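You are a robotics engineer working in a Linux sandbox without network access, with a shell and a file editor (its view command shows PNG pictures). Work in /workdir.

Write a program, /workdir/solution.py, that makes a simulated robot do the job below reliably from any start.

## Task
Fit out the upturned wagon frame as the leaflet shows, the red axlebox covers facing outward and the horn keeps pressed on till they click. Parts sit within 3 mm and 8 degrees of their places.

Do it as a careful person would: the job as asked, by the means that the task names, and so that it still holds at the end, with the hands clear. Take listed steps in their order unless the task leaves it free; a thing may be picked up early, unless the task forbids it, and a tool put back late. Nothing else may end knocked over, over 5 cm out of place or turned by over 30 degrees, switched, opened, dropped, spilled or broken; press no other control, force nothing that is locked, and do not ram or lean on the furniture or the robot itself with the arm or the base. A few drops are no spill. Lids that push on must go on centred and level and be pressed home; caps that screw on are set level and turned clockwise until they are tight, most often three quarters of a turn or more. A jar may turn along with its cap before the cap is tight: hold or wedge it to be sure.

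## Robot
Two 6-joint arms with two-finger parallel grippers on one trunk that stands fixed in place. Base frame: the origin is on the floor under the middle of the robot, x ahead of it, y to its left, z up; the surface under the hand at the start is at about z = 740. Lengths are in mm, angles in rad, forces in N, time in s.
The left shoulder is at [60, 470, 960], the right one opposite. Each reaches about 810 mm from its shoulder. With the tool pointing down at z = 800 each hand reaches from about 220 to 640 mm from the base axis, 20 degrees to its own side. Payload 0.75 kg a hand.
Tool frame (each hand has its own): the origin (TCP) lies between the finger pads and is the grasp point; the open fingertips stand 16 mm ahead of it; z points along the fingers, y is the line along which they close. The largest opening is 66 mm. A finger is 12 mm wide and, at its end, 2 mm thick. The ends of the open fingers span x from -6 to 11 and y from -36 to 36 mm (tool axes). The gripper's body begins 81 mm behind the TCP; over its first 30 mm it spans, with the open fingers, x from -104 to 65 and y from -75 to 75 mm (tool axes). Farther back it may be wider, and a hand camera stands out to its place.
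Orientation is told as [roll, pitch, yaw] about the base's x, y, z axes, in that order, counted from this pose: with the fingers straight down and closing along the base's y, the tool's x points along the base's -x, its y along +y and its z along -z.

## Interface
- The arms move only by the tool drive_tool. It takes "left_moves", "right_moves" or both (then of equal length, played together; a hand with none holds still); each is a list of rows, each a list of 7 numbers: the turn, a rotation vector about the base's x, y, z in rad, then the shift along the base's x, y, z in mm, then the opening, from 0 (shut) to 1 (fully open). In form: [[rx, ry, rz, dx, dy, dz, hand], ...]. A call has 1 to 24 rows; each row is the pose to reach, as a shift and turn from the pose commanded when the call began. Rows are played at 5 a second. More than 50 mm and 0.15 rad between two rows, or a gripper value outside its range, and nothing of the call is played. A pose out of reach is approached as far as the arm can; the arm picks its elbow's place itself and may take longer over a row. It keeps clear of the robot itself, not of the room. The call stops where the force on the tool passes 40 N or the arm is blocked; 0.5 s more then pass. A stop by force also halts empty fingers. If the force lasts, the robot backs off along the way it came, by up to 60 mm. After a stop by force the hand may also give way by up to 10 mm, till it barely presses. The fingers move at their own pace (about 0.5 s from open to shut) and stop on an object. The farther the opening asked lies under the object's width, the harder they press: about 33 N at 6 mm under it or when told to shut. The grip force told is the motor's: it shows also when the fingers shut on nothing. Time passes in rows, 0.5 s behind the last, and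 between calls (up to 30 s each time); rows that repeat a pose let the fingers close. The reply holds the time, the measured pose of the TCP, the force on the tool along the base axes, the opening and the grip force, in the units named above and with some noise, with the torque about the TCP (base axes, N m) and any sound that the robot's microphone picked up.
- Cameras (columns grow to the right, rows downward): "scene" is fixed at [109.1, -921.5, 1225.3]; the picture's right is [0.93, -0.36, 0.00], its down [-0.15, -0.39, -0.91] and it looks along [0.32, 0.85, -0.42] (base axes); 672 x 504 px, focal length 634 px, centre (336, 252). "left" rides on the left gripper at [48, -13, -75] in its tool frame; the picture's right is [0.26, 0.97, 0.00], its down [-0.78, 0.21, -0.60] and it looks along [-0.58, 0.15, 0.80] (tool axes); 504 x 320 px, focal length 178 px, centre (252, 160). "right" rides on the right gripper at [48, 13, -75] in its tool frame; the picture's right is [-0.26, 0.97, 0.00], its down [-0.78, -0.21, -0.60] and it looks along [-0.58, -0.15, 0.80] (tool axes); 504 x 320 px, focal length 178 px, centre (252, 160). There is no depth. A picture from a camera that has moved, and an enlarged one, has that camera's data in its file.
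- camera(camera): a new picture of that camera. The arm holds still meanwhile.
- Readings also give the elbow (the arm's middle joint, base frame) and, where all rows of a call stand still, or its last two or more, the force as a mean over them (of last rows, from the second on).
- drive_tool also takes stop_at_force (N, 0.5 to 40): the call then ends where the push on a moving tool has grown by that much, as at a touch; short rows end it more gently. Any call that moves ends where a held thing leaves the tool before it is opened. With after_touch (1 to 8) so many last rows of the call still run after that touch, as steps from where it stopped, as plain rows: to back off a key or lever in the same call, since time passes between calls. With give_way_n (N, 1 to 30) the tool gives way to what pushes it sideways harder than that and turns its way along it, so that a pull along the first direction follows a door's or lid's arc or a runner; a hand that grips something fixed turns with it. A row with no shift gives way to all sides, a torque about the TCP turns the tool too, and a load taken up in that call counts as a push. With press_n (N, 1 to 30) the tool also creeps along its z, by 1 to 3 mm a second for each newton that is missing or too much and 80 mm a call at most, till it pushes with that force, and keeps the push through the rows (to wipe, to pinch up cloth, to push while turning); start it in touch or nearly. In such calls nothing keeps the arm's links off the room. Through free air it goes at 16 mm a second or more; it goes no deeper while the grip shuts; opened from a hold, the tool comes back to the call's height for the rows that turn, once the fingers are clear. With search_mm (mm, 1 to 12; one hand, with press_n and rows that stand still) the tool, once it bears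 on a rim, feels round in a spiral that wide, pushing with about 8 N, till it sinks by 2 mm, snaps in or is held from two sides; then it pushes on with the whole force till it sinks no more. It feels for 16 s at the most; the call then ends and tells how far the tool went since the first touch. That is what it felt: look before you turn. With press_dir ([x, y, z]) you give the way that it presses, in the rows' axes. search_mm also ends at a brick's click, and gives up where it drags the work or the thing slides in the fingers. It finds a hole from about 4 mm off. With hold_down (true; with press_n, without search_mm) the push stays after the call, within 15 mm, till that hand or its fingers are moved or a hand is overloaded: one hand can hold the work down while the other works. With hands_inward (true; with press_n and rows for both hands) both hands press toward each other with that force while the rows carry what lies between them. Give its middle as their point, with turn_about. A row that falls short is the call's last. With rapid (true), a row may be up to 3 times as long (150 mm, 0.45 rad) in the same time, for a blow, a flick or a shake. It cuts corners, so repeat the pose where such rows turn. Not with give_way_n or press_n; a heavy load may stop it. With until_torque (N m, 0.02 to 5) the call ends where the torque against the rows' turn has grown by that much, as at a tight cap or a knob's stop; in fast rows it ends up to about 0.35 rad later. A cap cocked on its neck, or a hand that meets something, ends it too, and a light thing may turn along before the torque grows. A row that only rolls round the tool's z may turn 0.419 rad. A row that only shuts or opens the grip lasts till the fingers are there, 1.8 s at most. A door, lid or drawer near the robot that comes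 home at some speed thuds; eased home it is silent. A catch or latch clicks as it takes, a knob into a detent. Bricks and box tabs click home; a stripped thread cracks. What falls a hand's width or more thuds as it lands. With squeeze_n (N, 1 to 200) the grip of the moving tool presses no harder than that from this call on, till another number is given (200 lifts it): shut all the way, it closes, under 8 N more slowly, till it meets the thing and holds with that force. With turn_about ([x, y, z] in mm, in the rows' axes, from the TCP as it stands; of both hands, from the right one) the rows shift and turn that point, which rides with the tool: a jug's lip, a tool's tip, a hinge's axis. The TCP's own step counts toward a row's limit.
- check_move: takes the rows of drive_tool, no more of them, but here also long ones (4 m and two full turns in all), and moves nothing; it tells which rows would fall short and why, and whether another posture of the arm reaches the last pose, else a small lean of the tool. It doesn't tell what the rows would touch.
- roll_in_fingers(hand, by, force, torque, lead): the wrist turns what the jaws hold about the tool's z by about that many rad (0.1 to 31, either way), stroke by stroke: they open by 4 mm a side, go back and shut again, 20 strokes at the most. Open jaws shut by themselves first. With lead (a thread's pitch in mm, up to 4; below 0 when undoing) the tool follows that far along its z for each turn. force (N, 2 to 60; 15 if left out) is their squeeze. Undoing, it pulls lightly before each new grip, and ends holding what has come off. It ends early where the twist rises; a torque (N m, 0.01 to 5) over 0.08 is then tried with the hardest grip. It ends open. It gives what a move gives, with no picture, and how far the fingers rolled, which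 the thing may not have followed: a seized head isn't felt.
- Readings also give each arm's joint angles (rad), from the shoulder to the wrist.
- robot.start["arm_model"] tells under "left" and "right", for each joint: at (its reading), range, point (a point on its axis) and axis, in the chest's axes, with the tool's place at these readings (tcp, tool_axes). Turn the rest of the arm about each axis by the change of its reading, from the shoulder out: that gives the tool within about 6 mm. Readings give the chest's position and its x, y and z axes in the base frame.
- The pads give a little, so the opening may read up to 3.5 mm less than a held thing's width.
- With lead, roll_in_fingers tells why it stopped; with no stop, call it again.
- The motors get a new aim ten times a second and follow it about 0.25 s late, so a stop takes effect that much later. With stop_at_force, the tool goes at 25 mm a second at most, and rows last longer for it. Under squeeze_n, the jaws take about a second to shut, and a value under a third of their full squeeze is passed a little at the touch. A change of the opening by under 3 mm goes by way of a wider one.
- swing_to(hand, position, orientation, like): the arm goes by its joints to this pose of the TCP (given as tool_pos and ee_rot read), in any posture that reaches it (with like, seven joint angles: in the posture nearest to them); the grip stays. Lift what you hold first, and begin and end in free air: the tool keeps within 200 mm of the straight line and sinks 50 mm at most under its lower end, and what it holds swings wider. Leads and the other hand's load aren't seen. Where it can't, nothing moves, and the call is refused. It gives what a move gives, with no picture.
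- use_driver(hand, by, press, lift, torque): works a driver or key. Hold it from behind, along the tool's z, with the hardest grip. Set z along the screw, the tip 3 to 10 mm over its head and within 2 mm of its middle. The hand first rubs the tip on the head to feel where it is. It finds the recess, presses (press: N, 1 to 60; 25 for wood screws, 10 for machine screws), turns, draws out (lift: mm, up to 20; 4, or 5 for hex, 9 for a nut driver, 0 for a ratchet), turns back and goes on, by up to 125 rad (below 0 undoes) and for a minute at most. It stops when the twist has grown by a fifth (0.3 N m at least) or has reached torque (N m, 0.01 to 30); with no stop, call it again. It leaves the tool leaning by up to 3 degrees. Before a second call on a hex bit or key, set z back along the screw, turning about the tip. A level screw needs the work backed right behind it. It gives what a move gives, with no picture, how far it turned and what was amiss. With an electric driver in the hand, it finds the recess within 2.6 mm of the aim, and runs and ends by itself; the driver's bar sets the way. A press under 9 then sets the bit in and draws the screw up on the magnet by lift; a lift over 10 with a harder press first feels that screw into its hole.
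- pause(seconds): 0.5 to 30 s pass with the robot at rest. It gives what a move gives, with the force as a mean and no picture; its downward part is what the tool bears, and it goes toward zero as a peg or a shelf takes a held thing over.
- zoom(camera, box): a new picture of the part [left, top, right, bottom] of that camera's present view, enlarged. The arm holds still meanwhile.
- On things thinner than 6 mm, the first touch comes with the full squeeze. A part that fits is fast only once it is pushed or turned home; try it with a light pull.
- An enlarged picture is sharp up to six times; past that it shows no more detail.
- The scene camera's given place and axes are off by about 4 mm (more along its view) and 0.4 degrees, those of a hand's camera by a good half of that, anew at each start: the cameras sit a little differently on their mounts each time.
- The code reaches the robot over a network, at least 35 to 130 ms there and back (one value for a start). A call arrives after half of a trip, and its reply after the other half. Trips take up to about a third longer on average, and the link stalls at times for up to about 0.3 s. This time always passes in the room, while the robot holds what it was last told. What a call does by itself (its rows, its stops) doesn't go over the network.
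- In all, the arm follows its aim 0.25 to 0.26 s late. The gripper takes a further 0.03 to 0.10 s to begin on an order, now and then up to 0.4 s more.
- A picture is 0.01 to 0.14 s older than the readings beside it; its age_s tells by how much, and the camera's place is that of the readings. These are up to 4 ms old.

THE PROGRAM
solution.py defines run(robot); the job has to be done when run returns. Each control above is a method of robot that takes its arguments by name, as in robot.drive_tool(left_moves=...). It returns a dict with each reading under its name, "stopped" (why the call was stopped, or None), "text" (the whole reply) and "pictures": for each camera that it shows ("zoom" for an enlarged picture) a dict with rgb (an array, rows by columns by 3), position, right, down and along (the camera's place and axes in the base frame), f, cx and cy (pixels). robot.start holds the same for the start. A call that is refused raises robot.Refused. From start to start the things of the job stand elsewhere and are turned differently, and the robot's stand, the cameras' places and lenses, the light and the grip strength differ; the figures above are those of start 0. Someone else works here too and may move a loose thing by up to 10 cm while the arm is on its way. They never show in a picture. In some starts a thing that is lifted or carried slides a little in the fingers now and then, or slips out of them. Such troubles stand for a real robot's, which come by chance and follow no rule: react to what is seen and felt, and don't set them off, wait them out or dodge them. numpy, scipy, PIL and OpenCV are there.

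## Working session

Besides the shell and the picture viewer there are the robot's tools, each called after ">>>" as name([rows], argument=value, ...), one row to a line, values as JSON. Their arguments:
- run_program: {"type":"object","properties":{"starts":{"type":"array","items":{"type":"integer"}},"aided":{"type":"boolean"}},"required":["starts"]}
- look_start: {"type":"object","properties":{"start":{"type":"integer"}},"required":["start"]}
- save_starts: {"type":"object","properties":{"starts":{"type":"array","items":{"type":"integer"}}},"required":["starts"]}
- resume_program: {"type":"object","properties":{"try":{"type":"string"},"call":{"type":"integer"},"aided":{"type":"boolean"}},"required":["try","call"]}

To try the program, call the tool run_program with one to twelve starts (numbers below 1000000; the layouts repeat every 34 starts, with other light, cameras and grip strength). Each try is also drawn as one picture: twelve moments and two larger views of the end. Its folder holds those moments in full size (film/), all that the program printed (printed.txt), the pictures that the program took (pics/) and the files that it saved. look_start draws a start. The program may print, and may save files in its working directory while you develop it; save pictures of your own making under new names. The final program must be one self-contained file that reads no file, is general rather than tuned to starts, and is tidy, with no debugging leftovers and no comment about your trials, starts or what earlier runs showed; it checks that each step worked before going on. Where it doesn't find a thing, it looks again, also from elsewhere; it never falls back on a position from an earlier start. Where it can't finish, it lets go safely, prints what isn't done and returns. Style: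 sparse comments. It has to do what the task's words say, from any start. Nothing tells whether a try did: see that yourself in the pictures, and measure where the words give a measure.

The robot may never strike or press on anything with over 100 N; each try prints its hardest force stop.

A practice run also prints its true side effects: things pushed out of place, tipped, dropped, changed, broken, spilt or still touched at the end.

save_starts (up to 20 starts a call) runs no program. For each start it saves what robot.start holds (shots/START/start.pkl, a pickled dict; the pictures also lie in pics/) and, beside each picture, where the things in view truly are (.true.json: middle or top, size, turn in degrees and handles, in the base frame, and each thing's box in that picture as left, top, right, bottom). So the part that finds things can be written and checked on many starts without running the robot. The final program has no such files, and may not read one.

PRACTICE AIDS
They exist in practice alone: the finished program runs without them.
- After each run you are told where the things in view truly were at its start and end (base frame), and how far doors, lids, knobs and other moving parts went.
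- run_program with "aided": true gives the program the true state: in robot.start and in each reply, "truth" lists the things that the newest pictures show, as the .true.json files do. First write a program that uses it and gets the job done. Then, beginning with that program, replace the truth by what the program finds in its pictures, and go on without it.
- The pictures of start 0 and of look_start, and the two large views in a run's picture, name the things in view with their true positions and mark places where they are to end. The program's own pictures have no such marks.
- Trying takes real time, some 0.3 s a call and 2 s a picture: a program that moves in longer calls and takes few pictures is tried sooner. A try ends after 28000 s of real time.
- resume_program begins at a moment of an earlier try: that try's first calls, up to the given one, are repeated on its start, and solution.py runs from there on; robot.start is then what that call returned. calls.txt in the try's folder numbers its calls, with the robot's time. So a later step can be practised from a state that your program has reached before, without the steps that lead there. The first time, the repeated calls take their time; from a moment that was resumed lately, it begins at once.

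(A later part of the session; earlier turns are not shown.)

```bash
cd /workdir && cat src/c_vision.py src/e_calibration.py
```

```text
# ---------------------------------------------------------------- fitting shapes to pictures

def chroma(rgb):
    c = np.log(rgb + 4)
    return c[..., 0] - c[..., 1], c[..., 2] - c[..., 1]


def white_balance(rgb):
    """Gains that give the bench and the boards their usual hues."""
    rgb = cv2.GaussianBlur(np.asarray(rgb, np.float32), (0, 0), 1.0)
    a, b = chroma(rgb)
    bench = (a < 0) & (b < -0.07) & (rgb[..., 1] > 50)
    if bench.sum() < 2000:
        return np.ones(3)
    return np.exp([-0.19 - np.median(a[bench]), 0, -0.19 - np.median(b[bench])])


PAINTS = {
    "green": lambda a, b, v: (a < -0.07) & (b < -0.08) & (b > 1.4 * a - 0.15) & (v > 32),
    "wood": lambda a, b, v: (a > 0.07) & (b < -0.08) & (a - b < 0.7) & (abs(b + 1.15 * a) < 0.13) & (v > 45),
    "red": lambda a, b, v: (a > 0.42) & (a + 1.15 * b > 0.3),
    "bronze": lambda a, b, v: (a > 0) & (b < 0.1 * a - 0.42) & (a + 1.15 * b < 0.3) & (v > 14),
    "blue": lambda a, b, v: (b > 0.12) & (b - a > 0.33) & (v > 18),
    "grey": lambda a, b, v: (abs(a) < 0.13) & (b > -0.06) & (b < 0.27) & (v > 35),
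    "white": lambda a, b, v: (abs(a) < 0.12) & (abs(b) < 0.1) & (v > 140),
    "black": lambda a, b, v: (abs(a) < 0.2) & (b > -0.09) & (b - a < 0.3) & (v < 115) | (v < 30) & (abs(b - a) < 0.4),
}


class View:
    def __init__(self, picture, T=None, fingers=(), gains=1.0):
        self.rgb = np.asarray(picture["rgb"] * gains, np.float32)
        self.f = picture["f"]
        self.centre = np.array([picture["cx"], picture["cy"]]) - 0.5
        self.size = np.array(self.rgb.shape[1::-1])
        self.T = camera_pose(picture) if T is None else T
        self.fingers = fingers
        self.masks, self.gaps = {}, {}

    def seen_from(self, T):
        other = copy.copy(self)
        other.T, other.fingers = T, ()
        return other

    @cached_property
    def smooth(self):
        return cv2.GaussianBlur(self.rgb, (0, 0), 0.7)

    @cached_property
    def hues(self):
        rgb = cv2.GaussianBlur(self.rgb, (0, 0), 1.0)
        return *chroma(rgb), rgb[..., 1]

    @cached_property
    def free(self):
        return ~self.covered(self.fingers, 1.5)

    def covered(self, things, grow=0.0, before=2000.0, step=4):
        """The pixels behind which these things lie, up to some distance."""
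        pixels = np.stack(np.meshgrid(*(np.arange(step / 2, n + step / 2, step) for n in self.size)), -1)
        far = self.eye + before * unit(self.rays(pixels.reshape(-1, 2)))
        mask = np.zeros(len(far), bool)
        for shape, T in things:
            mask |= shape.hides(at(inv(T), self.eye), at(inv(T), far), grow)
        return np.kron(mask.reshape(pixels.shape[:2]), np.ones((step, step), bool))[:self.size[1], :self.size[0]]

    def mask(self, paints):
        if paints not in self.masks:
            self.masks[paints] = np.any([PAINTS[paint](*self.hues) for paint in paints.split()], 0) & self.free
        return self.masks[paints]

    def gap(self, paints):
        """Each pixel's distance from these paints."""
        if paints not in self.gaps:
            self.gaps[paints] = cv2.distanceTransform(np.uint8(~self.mask(paints)), cv2.DIST_L2, 3)
        return self.gaps[paints]

    @property
    def eye(self):
        return self.T[:3, 3]

    def project(self, points):
        c = (points - self.eye) @ self.T[:3, :3]
        return self.centre + self.f * c[..., :2] / np.maximum(c[..., 2:], 1e-3)

    def rays(self, pixels):
        xy = (np.asarray(pixels, float) - self.centre) / self.f
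        return xy @ self.T[:3, :2].T + self.T[:3, 2]

    def on_level(self, pixels, z):
        rays = self.rays(pixels)
        return self.eye + rays * ((z - self.eye[2]) / np.minimum(rays[..., 2:], -1e-3))

    def shows(self, pixels, margin=0):
        return ((pixels >= margin) & (pixels <= self.size - 1 - margin)).all(-1)

    def sees(self, pixels):
        x, y = np.moveaxis(np.clip(pixels + 0.5, 0, self.size - 1).astype(int), -1, 0)
        return self.shows(pixels) & self.free[y, x]


def camera_pose(picture):
    u, _, vt = np.linalg.svd(np.array([picture[k] for k in ("right", "down", "along")]).T)
    return pose(picture["position"], u @ vt)


def sample(image, pixels):
    pixels = np.asarray(pixels, np.float32)
    return cv2.remap(image, pixels[..., 0], pixels[..., 1], cv2.INTER_LINEAR, borderMode=cv2.BORDER_REPLICATE)


def visible_edges(shape, T, view, blockers=(), gap=3.0):
    """Edge points (in the shape's axes) that the view shows, and their normals in the picture."""
    eye = at(inv(T), view.eye)
    i, P = shape.outline(eye)
    u = view.project(at(T, P))
    run = view.project(at(T, P + shape.along[i] * shape.length[i, None])) - u
    keep = np.flatnonzero(view.shows(u, 3) & (shape.rank[i] * gap < norm(run, axis=1)))
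    for other, place, grow in [(*finger, 0.8) for finger in view.fingers] + list(blockers):
        back = inv(place)
        keep = keep[~other.hides(at(back, view.eye), at(back @ T, P[keep]), grow)]
    keep = keep[~shape.hides(eye, P[keep])]
    return P[keep], unit(run[keep]) @ [[0, 1], [-1, 0]]


def find_edges(view, u, normal, reach):
    """The strongest steps of colour across each point: offsets in pixels and weights."""
    s = np.arange(-np.ceil(reach) - 2, np.ceil(reach) + 2.1, 0.5 if reach < 6 else 1.0)
    line = u[:, None] + normal[:, None] * s[:, None]
    side = (normal @ [[0, 1], [-1, 0]])[:, None] * 1.3
    profile = (sample(view.smooth, line - side) + sample(view.smooth, line) + sample(view.smooth, line + side)) / 3
    ds = s[1] - s[0]
    g = norm(profile[:, 2:] - profile[:, :-2], axis=2) / (2 * ds)
    a, b, c = g[:, :-2], g[:, 1:-1], g[:, 2:]
    offset = s[2:-2] + ds * np.clip((a - c) / np.minimum(2 * (a - 2 * b + c), -1e-6), -0.5, 0.5)
    level = 2.0 + 0.04 * profile[:, 2:-2].mean(2)
    weight = np.where((b > a) & (b >= c), b ** 2 / (b ** 2 + (2 * level) ** 2) * (b > 0.6 * level), 0)
    best = np.argsort(-weight, axis=1)[:, :4]
    return np.take_along_axis(offset, best, 1), np.take_along_axis(weight, best, 1)


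def belief(mm, degrees, axes=np.eye(3)):
    """Information matrix of a pose that is known this well along the given axes."""
    A = np.kron(np.eye(2), axes)
    return A @ np.diag(np.r_[np.ones(3) * mm, np.ones(3) * degrees * DEG] ** -2.0) @ A.T


class Fit:
    def __init__(self, T, score=0.0, count=0, info=np.zeros((6, 6))):
        self.T, self.score, self.count, self.info = T, score, count, info


def slopes(view, points, normal):
    """How many pixels the points go along the normals for a millimetre along each axis."""
    c = (points - view.eye) @ view.T[:3, :3]
    depth = -(normal * c[..., :2]).sum(-1, keepdims=True) / c[..., 2:]
    return np.concatenate([normal + 0 * depth, depth], -1) * (view.f / c[..., 2:]) @ view.T[:3, :3].T


def fit(shape, T, views, blockers=(), prior=belief(30, 20), reaches=(8, 4, 2), anchor=None, gap=3.0, slack=0.001):
    """Moves the shape till its edges lie on those of the pictures. The score is the share that does.
    Each picture may be shifted by about slack degrees."""
    anchor = T if anchor is None else anchor
    shifts = np.zeros((len(views), 2))
    stiffness = np.repeat([(slack * DEG * view.f) ** -2 for view in views], 2)
    for reach in reaches:
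        found = []
        for k, view in enumerate(views):
            P, normal = visible_edges(shape, T, view, blockers, gap)
            if len(P) > 3:
                u = view.project(at(T, P)) + shifts[k]
                found.append((k, P, normal, u, *find_edges(view, u, normal, reach)))
        if not found:
            return Fit(T)
        for sigma in np.geomspace(0.6 * reach, max(0.25 * reach, 0.6), 5):
            info, matched = np.diag(np.r_[np.zeros(6), stiffness]), []
            pull = np.r_[prior @ step_to(T, anchor), -stiffness * shifts.ravel()]
            for k, P, normal, u, offset, weight in found:
                W = at(T, P)
                miss = offset - ((views[k].project(W) + shifts[k] - u) * normal).sum(1)[:, None]
                w = weight * np.exp(-0.5 * (miss / sigma) ** 2)
                matched.append((np.minimum(3 * weight, 1) * np.exp(-0.5 * miss ** 2)).max(1))
                w /= w.sum(1, keepdims=True) + 0.15
                d = slopes(views[k], W, normal)
                J = np.c_[d, np.cross(W - T[:3, 3], d), np.kron(np.eye(len(views))[k], normal)]
                info += J.T * w.sum(1) @ J / (2 * sigma) ** 2
                pull += J.T @ (w * miss).sum(1) / (2 * sigma) ** 2
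            step = np.linalg.solve(info + np.pad(prior, (0, shifts.size)), pull)
            T, shifts = moved(T, step[:6]), shifts + step[6:].reshape(-1, 2)
    matched = np.concatenate(matched)
    return Fit(T, matched.mean(), len(matched), info[:6, :6])


AROUND = circle(1, 0, 32)[:, :2]


def extent(view, mask, hidden=None):
    """How far the mask reaches in each direction, and where that is its true end."""
    y, x = np.nonzero(mask)
    if len(x) < 30:
        return np.zeros(len(AROUND)), np.zeros(len(AROUND))
    reach = np.c_[x, y] @ AROUND.T
    shown = np.pad((view.free if hidden is None else ~hidden)[1:-1, 1:-1], 1)
    shown = cv2.erode(np.uint8(shown), np.ones((7, 7)))
    last = reach.argmax(0)
    return reach.max(0) + 0.3, np.float64(shown[y[last], x[last]])


def fit_outline(shape, poses, views, extents, prior, rounds=8):
    """Fits many poses at once to the extents of the shape's masks. Gives them and their mean misses in mm."""
    anchors, poses = poses, poses.copy()
    for scale in np.geomspace(5, 0.3, rounds):
        info = np.tile(prior, (len(poses), 1, 1))
        back = Rotation.from_matrix(anchors[:, :3, :3] @ poses[:, :3, :3].transpose(0, 2, 1)).as_rotvec()
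        pull = np.c_[(anchors - poses)[:, :3, 3], back] @ prior
        arms = shape.hull @ poses[:, :3, :3].transpose(0, 2, 1)
        cost, count = 3.0, 1.0
        for view, (reach, valid) in zip(views, extents):
            reached = view.project(arms + poses[:, None, :3, 3]) @ AROUND.T
            arm = np.take_along_axis(arms, reached.argmax(1)[..., None], 1)
            d = slopes(view, arm + poses[:, None, :3, 3], AROUND)
            miss = (reach - reached.max(1)) / norm(d, axis=2)
            J = np.concatenate([unit(d), np.cross(arm, unit(d))], 2)
            weighted = J.transpose(0, 2, 1) * (valid / (scale ** 2 + miss ** 2))[:, None]
            info, pull = info + weighted @ J, pull + (weighted @ miss[..., None])[..., 0]
            cost, count = cost + np.minimum(abs(miss), 3) @ valid, count + valid.sum()
        step = np.linalg.solve(info, pull[..., None])[..., 0]
        poses[:, :3, :3] = turns(step[:, 3:])[:, :3, :3] @ poses[:, :3, :3]
        poses[:, :3, 3] += step[:, :3]
    return poses, cost / count


def turns(vectors):
    """Poses for many rotation vectors at once."""
    poses = np.tile(np.eye(4), (len(vectors), 1, 1))
    poses[:, :3, :3] = Rotation.from_rotvec(vectors).as_matrix()
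    return poses


def scatter(poses, mm, degrees):
    out = turns(RANDOM.normal(size=(len(poses), 3)) * degrees * DEG) @ poses
    out[:, :3, 3] = poses[:, :3, 3] + RANDOM.normal(size=(len(poses), 3)) * mm
    return out


def strewn(count, middle, extent, yaws=(-np.pi, np.pi)):
    poses = turns(RANDOM.uniform(*yaws, (count, 1)) * Z)
    poses[:, :3, 3] = middle + RANDOM.uniform(-1, 1, (count, 3)) * extent
    return poses


def search(cost, poses, mm, degrees, rounds=12, size=400):
    """Breeds the poses of least cost. Gives the best one and its cost."""
    for k in range(rounds):
        best = poses[np.argsort(cost(poses))[:max(size // (5 + 4 * k), 4)]]
        shrink = 0.78 ** k * RANDOM.uniform(0.3, 1.3, (size, 1))
        poses = np.concatenate([best, scatter(best[np.arange(size) % len(best)], shrink * mm, shrink * degrees)])
    costs = cost(poses)
    return poses[costs.argmin()], costs.min()


def paint_cost(views, marks, mm):
    """How far, on average and as a share of mm, points that should show certain paints are from them."""
    def cost(poses):
        total = np.zeros(len(poses))
        for paints, points in marks.items():
            W = np.einsum("hij,nj->hni", poses[:, :3, :3], points) + poses[:, None, :3, 3]
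            miss, seen = np.full(W.shape[:2], 0.004), np.full(W.shape[:2], 0.01)
            for view in views:
                u = view.project(W)
                shown = view.sees(u)
                gap = sample(view.gap(paints), u) * ((W - view.eye) @ view.T[:3, 2]) / view.f
                miss += shown * np.sqrt(np.clip(gap / mm, 0, 1))
                seen += shown
            total += (miss / seen).mean(1) / len(marks)
        return total
    return cost
# ---------------------------------------------------------------- calibration

TABLE = 740.0


def on_table(x, y, yaw):
    return pose((x, y, TABLE), about_z(yaw))


def fit_told(arm, readings, views):
    """The told places of the camera and of the tool differ by one shift in the room and one on the hand."""
    rows = np.vstack([np.c_[np.eye(3), T[:3, :3]] for T in readings] + [0.15 * np.eye(3, 6)])
    gaps = np.ravel([view.source["position"] - T[:3, 3] for T, view in zip(readings, views)] + [0 * Z])
    both = np.linalg.lstsq(rows, gaps, rcond=None)[0]
    arm.told_shift, arm.told_mount = both[:3], pose(both[3:], arm.told_mount[:3, :3])


def fit_mount(arm, views):
    """Finds where the camera sits on the hand from the outline of the open fingers."""
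    tips = Shape([(at(T, shape.solids[0].corners), "black") for shape, T in fingers_at(np.eye(4), OPEN)])
    tips.round[:] = True
    tips.rank[tips.P[:, 2] < -24] = np.inf
    views = [view.seen_from(arm.told_mount) for view in views]
    prior, home = belief(3, 0.1), np.eye(4)
    starts = [pose(arm.told_mount[:3, :2] @ shift) for shift in itertools.product((-5, 0, 5), repeat=2)]
    best = max((fit(tips, start, views, prior=prior, reaches=(14, 9, 5, 3, 2), anchor=home, gap=5) for start in starts),
               key=lambda f: f.score)
    arm.mount = arm.finger_mount = inv(best.T) @ arm.told_mount
    return best


def fit_offsets(sightings, targets):
    """Sets the joints' offsets so that the sightings (arm, view, target's name, fit) agree on things flat on the table.
    Corrects the targets' poses too, and tells how far off each sighting remains."""
    arms, names = list(dict.fromkeys(s[0] for s in sightings)), list(dict.fromkeys(s[2] for s in sightings))
    floor = np.diag(np.r_[[0.2] * 3, [0.07 * DEG] * 3] ** 2)
    scales = [np.linalg.inv(np.linalg.cholesky(np.linalg.inv(s[3].info + belief(50, 50)) + floor)) for s in sightings]

    def unpack(x):
        for arm, own in zip(arms, x[:8 * len(arms)].reshape(-1, 8)):
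            arm.offsets = own[:6].copy()
            arm.mount = pose(12 * Z, rot([*own[6:], 0])) @ pose(-12 * Z) @ arm.finger_mount
        targets.update({name: on_table(*place) for name, place in zip(names, x[8 * len(arms):].reshape(-1, 3))})

    def misses(x):
        unpack(x)
        out = [scale @ step_to(found.T, view.T @ inv(arm.forward(view.q + arm.offsets) @ arm.mount) @ targets[name])
               for (arm, view, name, found), scale in zip(sightings, scales)]
        return np.r_[np.ravel(out), x[:8 * len(arms)] / np.tile([1, 1, 1, 3, 3, 3, 0.2, 0.2], len(arms)) / DEG]

    start = np.r_[np.ravel([[*arm.offsets, 0, 0] for arm in arms]),
                  np.ravel([[*targets[name][:2, 3], heading(targets[name][:, 0])] for name in names])]
    result = least_squares(misses, start, x_scale="jac", loss="soft_l1", f_scale=2, ftol=1e-4)
    return norm(misses(result.x)[:6 * len(sightings)].reshape(-1, 6), axis=1)
```

```bash
cd /workdir && cat src/f_finding.py src/g_bench.py
```

```text
# ---------------------------------------------------------------- finding things

def lattice(x, y, z):
    return box(np.atleast_1d(x), np.atleast_1d(y), np.atleast_1d(z))


def mirrored(*groups):
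    return np.vstack([group * [s, t, 1] for group in groups for s, t in SIGNS])


FRAME_MARKS = {
    "red": mirrored(lattice((115, 123), (12, 45, 75), 34)),
    "wood": mirrored(lattice((40, 70, 98), (12, 38), 6), lattice(12, 36, 6)),
    "grey": mirrored(lattice((15, 50, 105), (62, 70), 22), lattice(27, (15, 40), 15)),
    "green": mirrored(lattice((30, 110), 112, 0), lattice(155, (20, 75), 0)),
}
BOARD_MARKS = {
    "wood": mirrored(lattice((30, 90, 145), 105, 10), lattice(145, (20, 60), 10)),
    "green": mirrored(lattice((30, 90, 145), 118, 5), lattice(158, (20, 60, 105), 5)),
}
LEAFLET_MARKS = {
    "white": np.vstack([lattice(0, np.linspace(-205, 205, 9), (8, 297)),
                        lattice(0, (-205, 205), (60, 120, 180, 240))]) @ rot(29 * DEG * Y).T,
    "green black": np.vstack([lattice(0, np.linspace(-205, 205, 9), (-8, 313)),
                              lattice(0, (-221, 221), (20, 90, 160, 230))]) @ rot(29 * DEG * Y).T,
}


def spot_frame(views, poses, loose=0.0):
    """The frame, by its paints and then by its edges. Loose is for a camera whose pose is not yet known well."""
    T, cost = search(paint_cost(views, FRAME_MARKS, 25), poses, (14, 14, 10 * loose), (3 * loose, 3 * loose, 8))
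    prior = belief((20, 20, 0.5 + 20 * loose), (0.15 + 6 * loose, 0.15 + 6 * loose, 10))
    starts = [T, *scatter(np.array([T] * 3), 3 * np.array([1, 1, loose]), 2 * np.array([loose, loose, 1]))]
    return max((fit(FRAME, start, views, prior=prior, reaches=(8, 5, 3, 2)) for start in starts), key=lambda f: f.score)


def spot_board(views, side):
    poses = strewn(1500, (500, 360 * side, TABLE), (140, 180, 0), (-0.7, 0.7))
    T, cost = search(paint_cost(views, BOARD_MARKS, 40), poses, (12, 12, 0), (0, 0, 5), size=150)
    return T if cost < 0.25 else None


def spot_leaflet(views):
    poses = strewn(1500, (700, 0, TABLE), (130, 300, 0), (-0.7, 0.7))
    T, cost = search(paint_cost(views, LEAFLET_MARKS, 60), poses, (15, 15, 0), (0, 0, 5), size=150)
    return T if cost < 0.3 else None


def table_grid(height, lift, step=3.0):
    cells = np.stack(np.meshgrid(np.arange(220, 860, step), np.arange(-700, 700, step), [0.0]), -1)[:, :, 0]
    cells[..., 2] = height(cells) + lift
    return cells


def vote(views, cells, masks):
    """For a grid of points, the share of the views in whose masks they lie. The last mask tells what a view shows."""
    votes = 0
    for view in views:
        u = view.project(cells)
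        steep = (view.eye - cells)[..., 2] > 0.55 * norm(view.eye - cells, axis=2)
        votes += sample(np.float32(masks(view)), u) * (view.shows(u) & steep)[..., None]
    return votes[..., :-1] / (votes[..., -1:] + 0.3)


def spot_wheelsets(views, bench):
    """Wheelsets that stand on their wheels: a steel bar between two red discs."""
    def masks(view):
        shown = view.free & ~view.covered(bench.wagon() + [(LEAFLET, bench.leaflet)], 2.0)
        return np.dstack([view.mask("grey white"), view.mask("red"), shown]) & shown[..., None]

    cells = table_grid(bench.height, 31)
    steel, red = cv2.split(cv2.GaussianBlur(vote(views, cells, masks), (0, 0), 0.7))
    middles = cells[(steel > 0.25) & (bench.inside(cells) > 10)]
    yaws = np.arange(0, 180, 6) * DEG

    def along(votes, x, y):
        offsets = np.vstack([lattice(x, y, 0) @ about_z(yaw).T for yaw in yaws])
        u = (middles[:, None, :2] + offsets[:, :2] - cells[0, 0, :2]) / 3
        return sample(votes, u).reshape(len(middles), len(yaws), -1).mean(2)

    found = []
    if len(middles):
        discs = np.minimum(*(along(red, x, (-19, -12, 12, 19)) for x in (-46, 46)))
        scores = (along(steel, range(-30, 31, 10), 0) - along(steel, (-15, 0, 15), (-18, 18))) * np.sqrt(discs)
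        while scores.max() > 0.17:
            i, k = np.unravel_index(scores.argmax(), scores.shape)
            found.append(pose(middles[i], about_z(yaws[k]) @ rot(90 * DEG * Y)))
            scores[norm(middles - middles[i], axis=1) < 45] = 0
    return found


FAMILIES = (("spring",), ("axlebox",), ("keep", "cylinder", "buffer"))


def families(view, wooden, ignored, grow=3.0):
    """The pixels that look like each family of parts, and last those that could show one."""
    a, b, _ = view.hues
    wood, redness = view.mask("wood"), a + 0.85 * b
    usual = np.median(redness[wood]) if wood.mean() > 0.15 else 0.03
    shiny = (redness > usual + 0.045) & (a > 0.2) & (b < -0.12) | wood & ~view.covered(wooden, 4.0)
    masks = np.dstack([view.mask("blue"), view.mask("bronze") | shiny, view.mask("black grey white"), view.free])
    return masks & (view.free & ~view.covered(ignored, grow))[..., None]


def blob(view, mask, point, radius):
    """The part of the mask that hangs together near the point."""
    middle = view.project(point)
    scale = norm(view.project(point + view.T[:3, 0]) - middle)
    y, x = np.indices(mask.shape)
    away = np.hypot(x - middle[0], y - middle[1]) / scale
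    mask = cv2.morphologyEx(np.uint8(mask), cv2.MORPH_OPEN, np.ones((3, 3))) > 0
    joined = cv2.dilate(np.uint8(mask), np.ones((int(2.5 * scale) + 1,) * 2))
    _, labels = cv2.connectedComponents(joined)
    weights = np.bincount(labels[mask], np.exp(-(away[mask] / radius) ** 2), 1)
    return mask & (labels == weights.argmax()) & (weights.max() > 4 * scale ** 2)


def likeness(kind, T):
    """Numbers that are equal for poses in which a part looks the same."""
    x, y, z = T[:3, :3].T
    either = {"spring": z, "wheelset": z, "keep": x}.get(kind, 0 * z)
    return np.r_[np.outer(either, either).ravel(), z * (kind not in ("spring", "wheelset")), y * (kind == "axlebox")]


def distinct(kind, poses, apart):
    marks, kept = np.array([likeness(kind, T) for T in poses]), []
    for i in range(len(poses)):
        if (norm(marks[kept] - marks[i], axis=1) > apart).all():
            kept.append(i)
    return kept


SILHOUETTES = dict(SHAPES, buffer=Shape([(solid.corners, solid.paint) for solid in SHAPES["buffer"].solids[:4]]))
CUBE = Rotation.create_group("O").as_matrix()
RESTING = {kind: poses[distinct(kind, poses, 0.1)] for kind in SHAPES
           for poses in [np.array([pose(-(SHAPES[kind].hull @ R[2]).min() * Z, about_z(a * DEG) @ R)
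                                   for R in CUBE for a in (0, 22.5, 45, 67.5)])]}


def cover_agrees(T, views):
    """From -1 to 1: whether the red in the pictures is where this pose of an axlebox has its cover."""
    cover, hits, total = SHAPES["axlebox"].solids[2], 0, 30
    for view in views:
        y, x = np.nonzero(view.mask("red")[::2, ::2])
        eye, rays = at(inv(T), view.eye), view.rays(2 * np.c_[x, y]) @ T[:3, :3]
        near = rays[norm(np.cross(unit(rays), eye), axis=1) < 17]
        hits += 2 * np.isfinite(cover.entry(eye, near, 0.7)).sum() - len(near)
        total += len(near)
    return hits / total


def bolts_agree(T, views):
    """From -1 to 1: whether the pictures are busy where this pose of a keep has its bolts, and on no other face."""
    def busy(place, facing):
        votes = []
        for view, side in itertools.product(views, (1, -1)):
            rim, eye = lathe((2.2, 8.2), (2.9, 7.5), n=16) + side * 14.4 * X, at(inv(place), view.eye)
            u = view.project(at(place, rim))
            shown = view.sees(u) & (SHAPES["keep"].solids[0].entry(eye, rim - eye) > 1)
            if shown.mean() > 0.5 and unit(eye)[2] > facing:
                patch = np.log(sample(view.smooth, u[shown, None] + 2 * AROUND[::4]).mean(2) + 12)
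                votes.append(np.clip(np.quantile(np.ptp(patch, axis=1), 0.4) / 0.1 - 1, -1, 1))
        return np.sum(votes) / (len(votes) + 1)

    return max(busy(T, -1) - max(0, *(busy(T @ pose(R=rot(a * DEG * X)), 0.6) for a in (90, 180, 270))), -1)


def agreement(kind, T, views):
    check = {"axlebox": cover_agrees, "keep": bolts_agree}.get(kind)
    return check(T, views) if check else 0.8


def silhouette(view, family, point, bench, others):
    """The extent of the part near the point."""
    masks = families(view, bench.wooden(), others, 1.0)
    mask, shown = masks[..., family], masks[..., 3]
    if family == 1:
        mask = mask | view.mask("red")
    if family == 2:
        light = view.hues[2]
        tops = view.covered([(BOARD_TOP, T) for T in bench.boards.values()])
        for ground, paint in ((tops, "wood"), (~tops, "green")):
            if view.mask(paint).mean() > 0.05:
                mask = mask | ground & (light < 0.5 * np.median(light[view.mask(paint)]))
        pixels = np.indices(view.size).T
        shown = shown & (bench.inside(view.on_level(pixels, TABLE)) > 3)
        shown &= tops | ~view.covered(bench.wooden(), 1.5) | masks[..., 2] & (light > 40)
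    return extent(view, blob(view, mask & shown, point, 12), ~shown)


def locate(kinds, views, point, bench, others):
    """The kind and pose of the part that the views show near the point, and a score."""
    family = next(i for i, members in enumerate(FAMILIES) if kinds[0] in members)
    extents = [silhouette(view, family, point, bench, others) for view in views]
    if min(valid.mean() for _, valid in extents) < 0.3:
        return None, Fit(pose(point))
    options = []
    for kind in kinds:
        poses = RESTING[kind].copy()
        poses[:, :3, 3] += [*point[:2], bench.height(point)]
        poses, misses = fit_outline(SILHOUETTES[kind], poses, views, extents, belief((15, 15, 5), 12))
        order = np.argsort(misses)
        own = [(misses[i] + 0.3 * (0.8 - agreement(kind, poses[i], views)), kind, poses[i])
               for i in order[distinct(kind, poses[order], 0.25)][:20]]
        options += sorted(own, key=lambda option: option[0])[:max(8 // len(kinds), 4)]
    options.sort(key=lambda option: option[0])
    if family == 0:
        return "spring", Fit(options[0][2], 1 - 0.7 * options[0][0])
    results, blockers = [], [(*other, 0.5) for other in others]
    for miss, kind, T in options:
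        if miss < options[0][0] + 0.5 or max(found.score for _, found in results) < 0.55:
            results.append((kind, fit(SHAPES[kind], T, views, blockers, reaches=(14, 9, 6, 4, 2), slack=0.2, gap=4)))
    kind, best = max(results, key=lambda result: result[1].score)
    if kind == "keep":
        results = [(kind, fit(SHAPES[kind], best.T @ pose(R=rot(a * DEG * X)), views, blockers, reaches=(4, 2), slack=0.2))
                   for a in (0, 90, 180, 270)]
    for kind, found in results:
        found.score += 0.25 * (agreement(kind, found.T, views) - 0.8) - 0.08 * (found.T[2, 2] < -0.7)
    locate.results = results
    return max(results, key=lambda result: result[1].score)


def refit_spring(T, view, others, prior):
    """The score tells how well the blue patch fills the spring's shape."""
    hidden = view.covered([*view.fingers, *others], 0.4, norm(T[:3, 3] - view.eye) + 6, step=2)
    hidden |= ~view.covered([(SHAPES["spring"], T)], 4.5)
    mask = blob(view, PAINTS["blue"](*view.hues) & ~hidden, T[:3, 3], 9)
    if not mask.any():
        return Fit(T)
    T = fit_outline(SHAPES["spring"], T[None], [view], [extent(view, mask, hidden)], 4 * prior)[0][0]
    patch = cv2.fillConvexPoly(np.uint8(mask), cv2.convexHull(cv2.findNonZero(np.uint8(mask))), 1)[~hidden] > 0
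    shape = view.covered([(SHAPES["spring"], T)], step=2)[~hidden]
    return Fit(T, (patch & shape).sum() ** 3 / (shape.sum() ** 2 * patch.sum() + 1))


def refit(kind, T, views, others, prior, slack=0.001):
    """A part that should be near this pose; it is looked for farther around if it isn't."""
    if kind == "spring":
        return refit_spring(T, views[-1], others, prior)
    spread = np.diag(np.linalg.inv(prior)) ** 0.5
    blockers = [(*other, 0.2) for other in others]
    scale = max(view.f / norm(T[:3, 3] - view.eye) for view in views)
    reaches = np.geomspace(max(3 * scale, 6), 2, 4)
    best = Fit(T)
    for start in [T, *scatter(np.array([T] * 12), 1.5 * spread[:3], 1.5 * spread[3:] / DEG)]:
        found = fit(SHAPES[kind], start, views, blockers, prior, reaches, anchor=T, slack=slack)
        best = max(best, found, key=lambda f: f.score)
        if best.score > 0.66:
            break
    return best


def clues(views, bench):
    """A grid over the table, and how strongly the views show each family of parts there."""
    cells, ignored = table_grid(bench.height, 8), bench.wagon() + bench.loose() + [(LEAFLET, bench.leaflet)]
    votes = vote(views, cells, lambda view: families(view, bench.wooden(), ignored)) * np.float32([2.2, 1.3, 1])
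    votes[bench.inside(cells) < 0] = 0
    votes[bench.inside(cells) < 12, 2] = 0
    return cells, cv2.GaussianBlur(votes, (0, 0), 1.7)


def table_outline(views):
    """The sides of the table top, as lines."""
    cells = np.stack(np.meshgrid(np.arange(150, 950, 4.0), np.arange(-800, 800, 4.0), [TABLE]), -1)[:, :, 0]
    votes = np.zeros(cells.shape[:2])
    for view in views:
        u = view.project(cells)
        votes += sample(np.float32(2.0 * view.mask("green") - view.free), u) * view.shows(u)
    blobs, _ = ndimage.label(ndimage.binary_opening(votes > 0, iterations=1))
    sizes = np.bincount(blobs.ravel())
    return ConvexHull(cells[(blobs > 0) & (sizes[blobs] > 300)][:, :2]).equations
# ---------------------------------------------------------------- what is known of the bench

class Part:
    def __init__(self, kind, T):
        self.kind, self.T, self.shape = kind, T, SHAPES[kind]
        self.bias = 0.0  # how much higher than it stands the nearest arm sees it

    @property
    def middle(self):
        return self.T[:3, 3]


class Bench:
    def __init__(self):
        self.frame = self.leaflet = self.outline = None
        self.boards = {}
        self.parts = []
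        self.fitted = set()
        self.hints = []  # kinds and last poses of parts that have to be looked at again

    def wagon(self, frame=None):
        frame = self.frame if frame is None else frame
        if frame is None:
            return []
        return [(FRAME, frame)] + [(SHAPES[kind], frame @ PLACES[kind][i]) for kind, i in self.fitted]

    def wooden(self):
        return [(BOARD, T) for T in self.boards.values()]

    def fixtures(self):
        pegs = [(PEGS, self.boards["right"])] if "right" in self.boards else []
        return self.wooden() + pegs + ([] if self.leaflet is None else [(LEAFLET, self.leaflet)])

    def loose(self, without=None):
        return [(part.shape, part.T) for part in self.parts if part is not without]

    def things(self, without=None):
        return self.wagon() + self.fixtures() + self.loose(without)

    def off_boards(self, points):
        """The distance from the nearest board, below 0 on one."""
        gaps = [(abs(at(inv(T), points)[..., :2]) - BOARD.high[:2]).max(-1) for T in self.boards.values()]
        return np.min(gaps + [np.full(points.shape[:-1], 500.0)], 0)

    def height(self, points):
        return TABLE + BOARD.high[2] * (self.off_boards(points) < 0)

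    def inside(self, points):
        """The distance from the table's edge."""
        return -(points[..., :2] @ self.outline[:, :2].T + self.outline[:, 2]).max(-1)

    def add(self, kind, T):
        part = Part(kind, T)
        points = at(T, SKINS[kind])
        ground = np.where(self.off_boards(points) < -1.5, self.height(points), TABLE)
        gap = (points[:, 2] - ground).min()
        if abs(gap) < 4.5:
            part.T, part.bias = shifted(T, -gap * Z), gap
        self.parts.append(part)
        return part

    def missing(self, kind):
        known = [k for k, _ in self.fitted] + [part.kind for part in self.parts]
        return len(PLACES[kind]) - known.count(kind)


def clearance(points, things, reach=20.0):
    least = reach
    low, high = points.min(0) - reach, points.max(0) + reach
    for shape, T in things:
        corners = at(T, shape.bounds)
        first, last = corners.min(0), corners.max(0)
        if (first < high).all() and (last > low).all():
            near = points[((points > first - reach) & (points < last + reach)).all(1)]
            if len(near):
                least = min(least, shape.distance(at(inv(T), near), max(least, 0.1)).min())
    return least


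def gap(points, things, reach=20.0):
    """The clearance from things and from the table."""
    return min(clearance(points, things, reach), points[:, 2].min() - TABLE)
```

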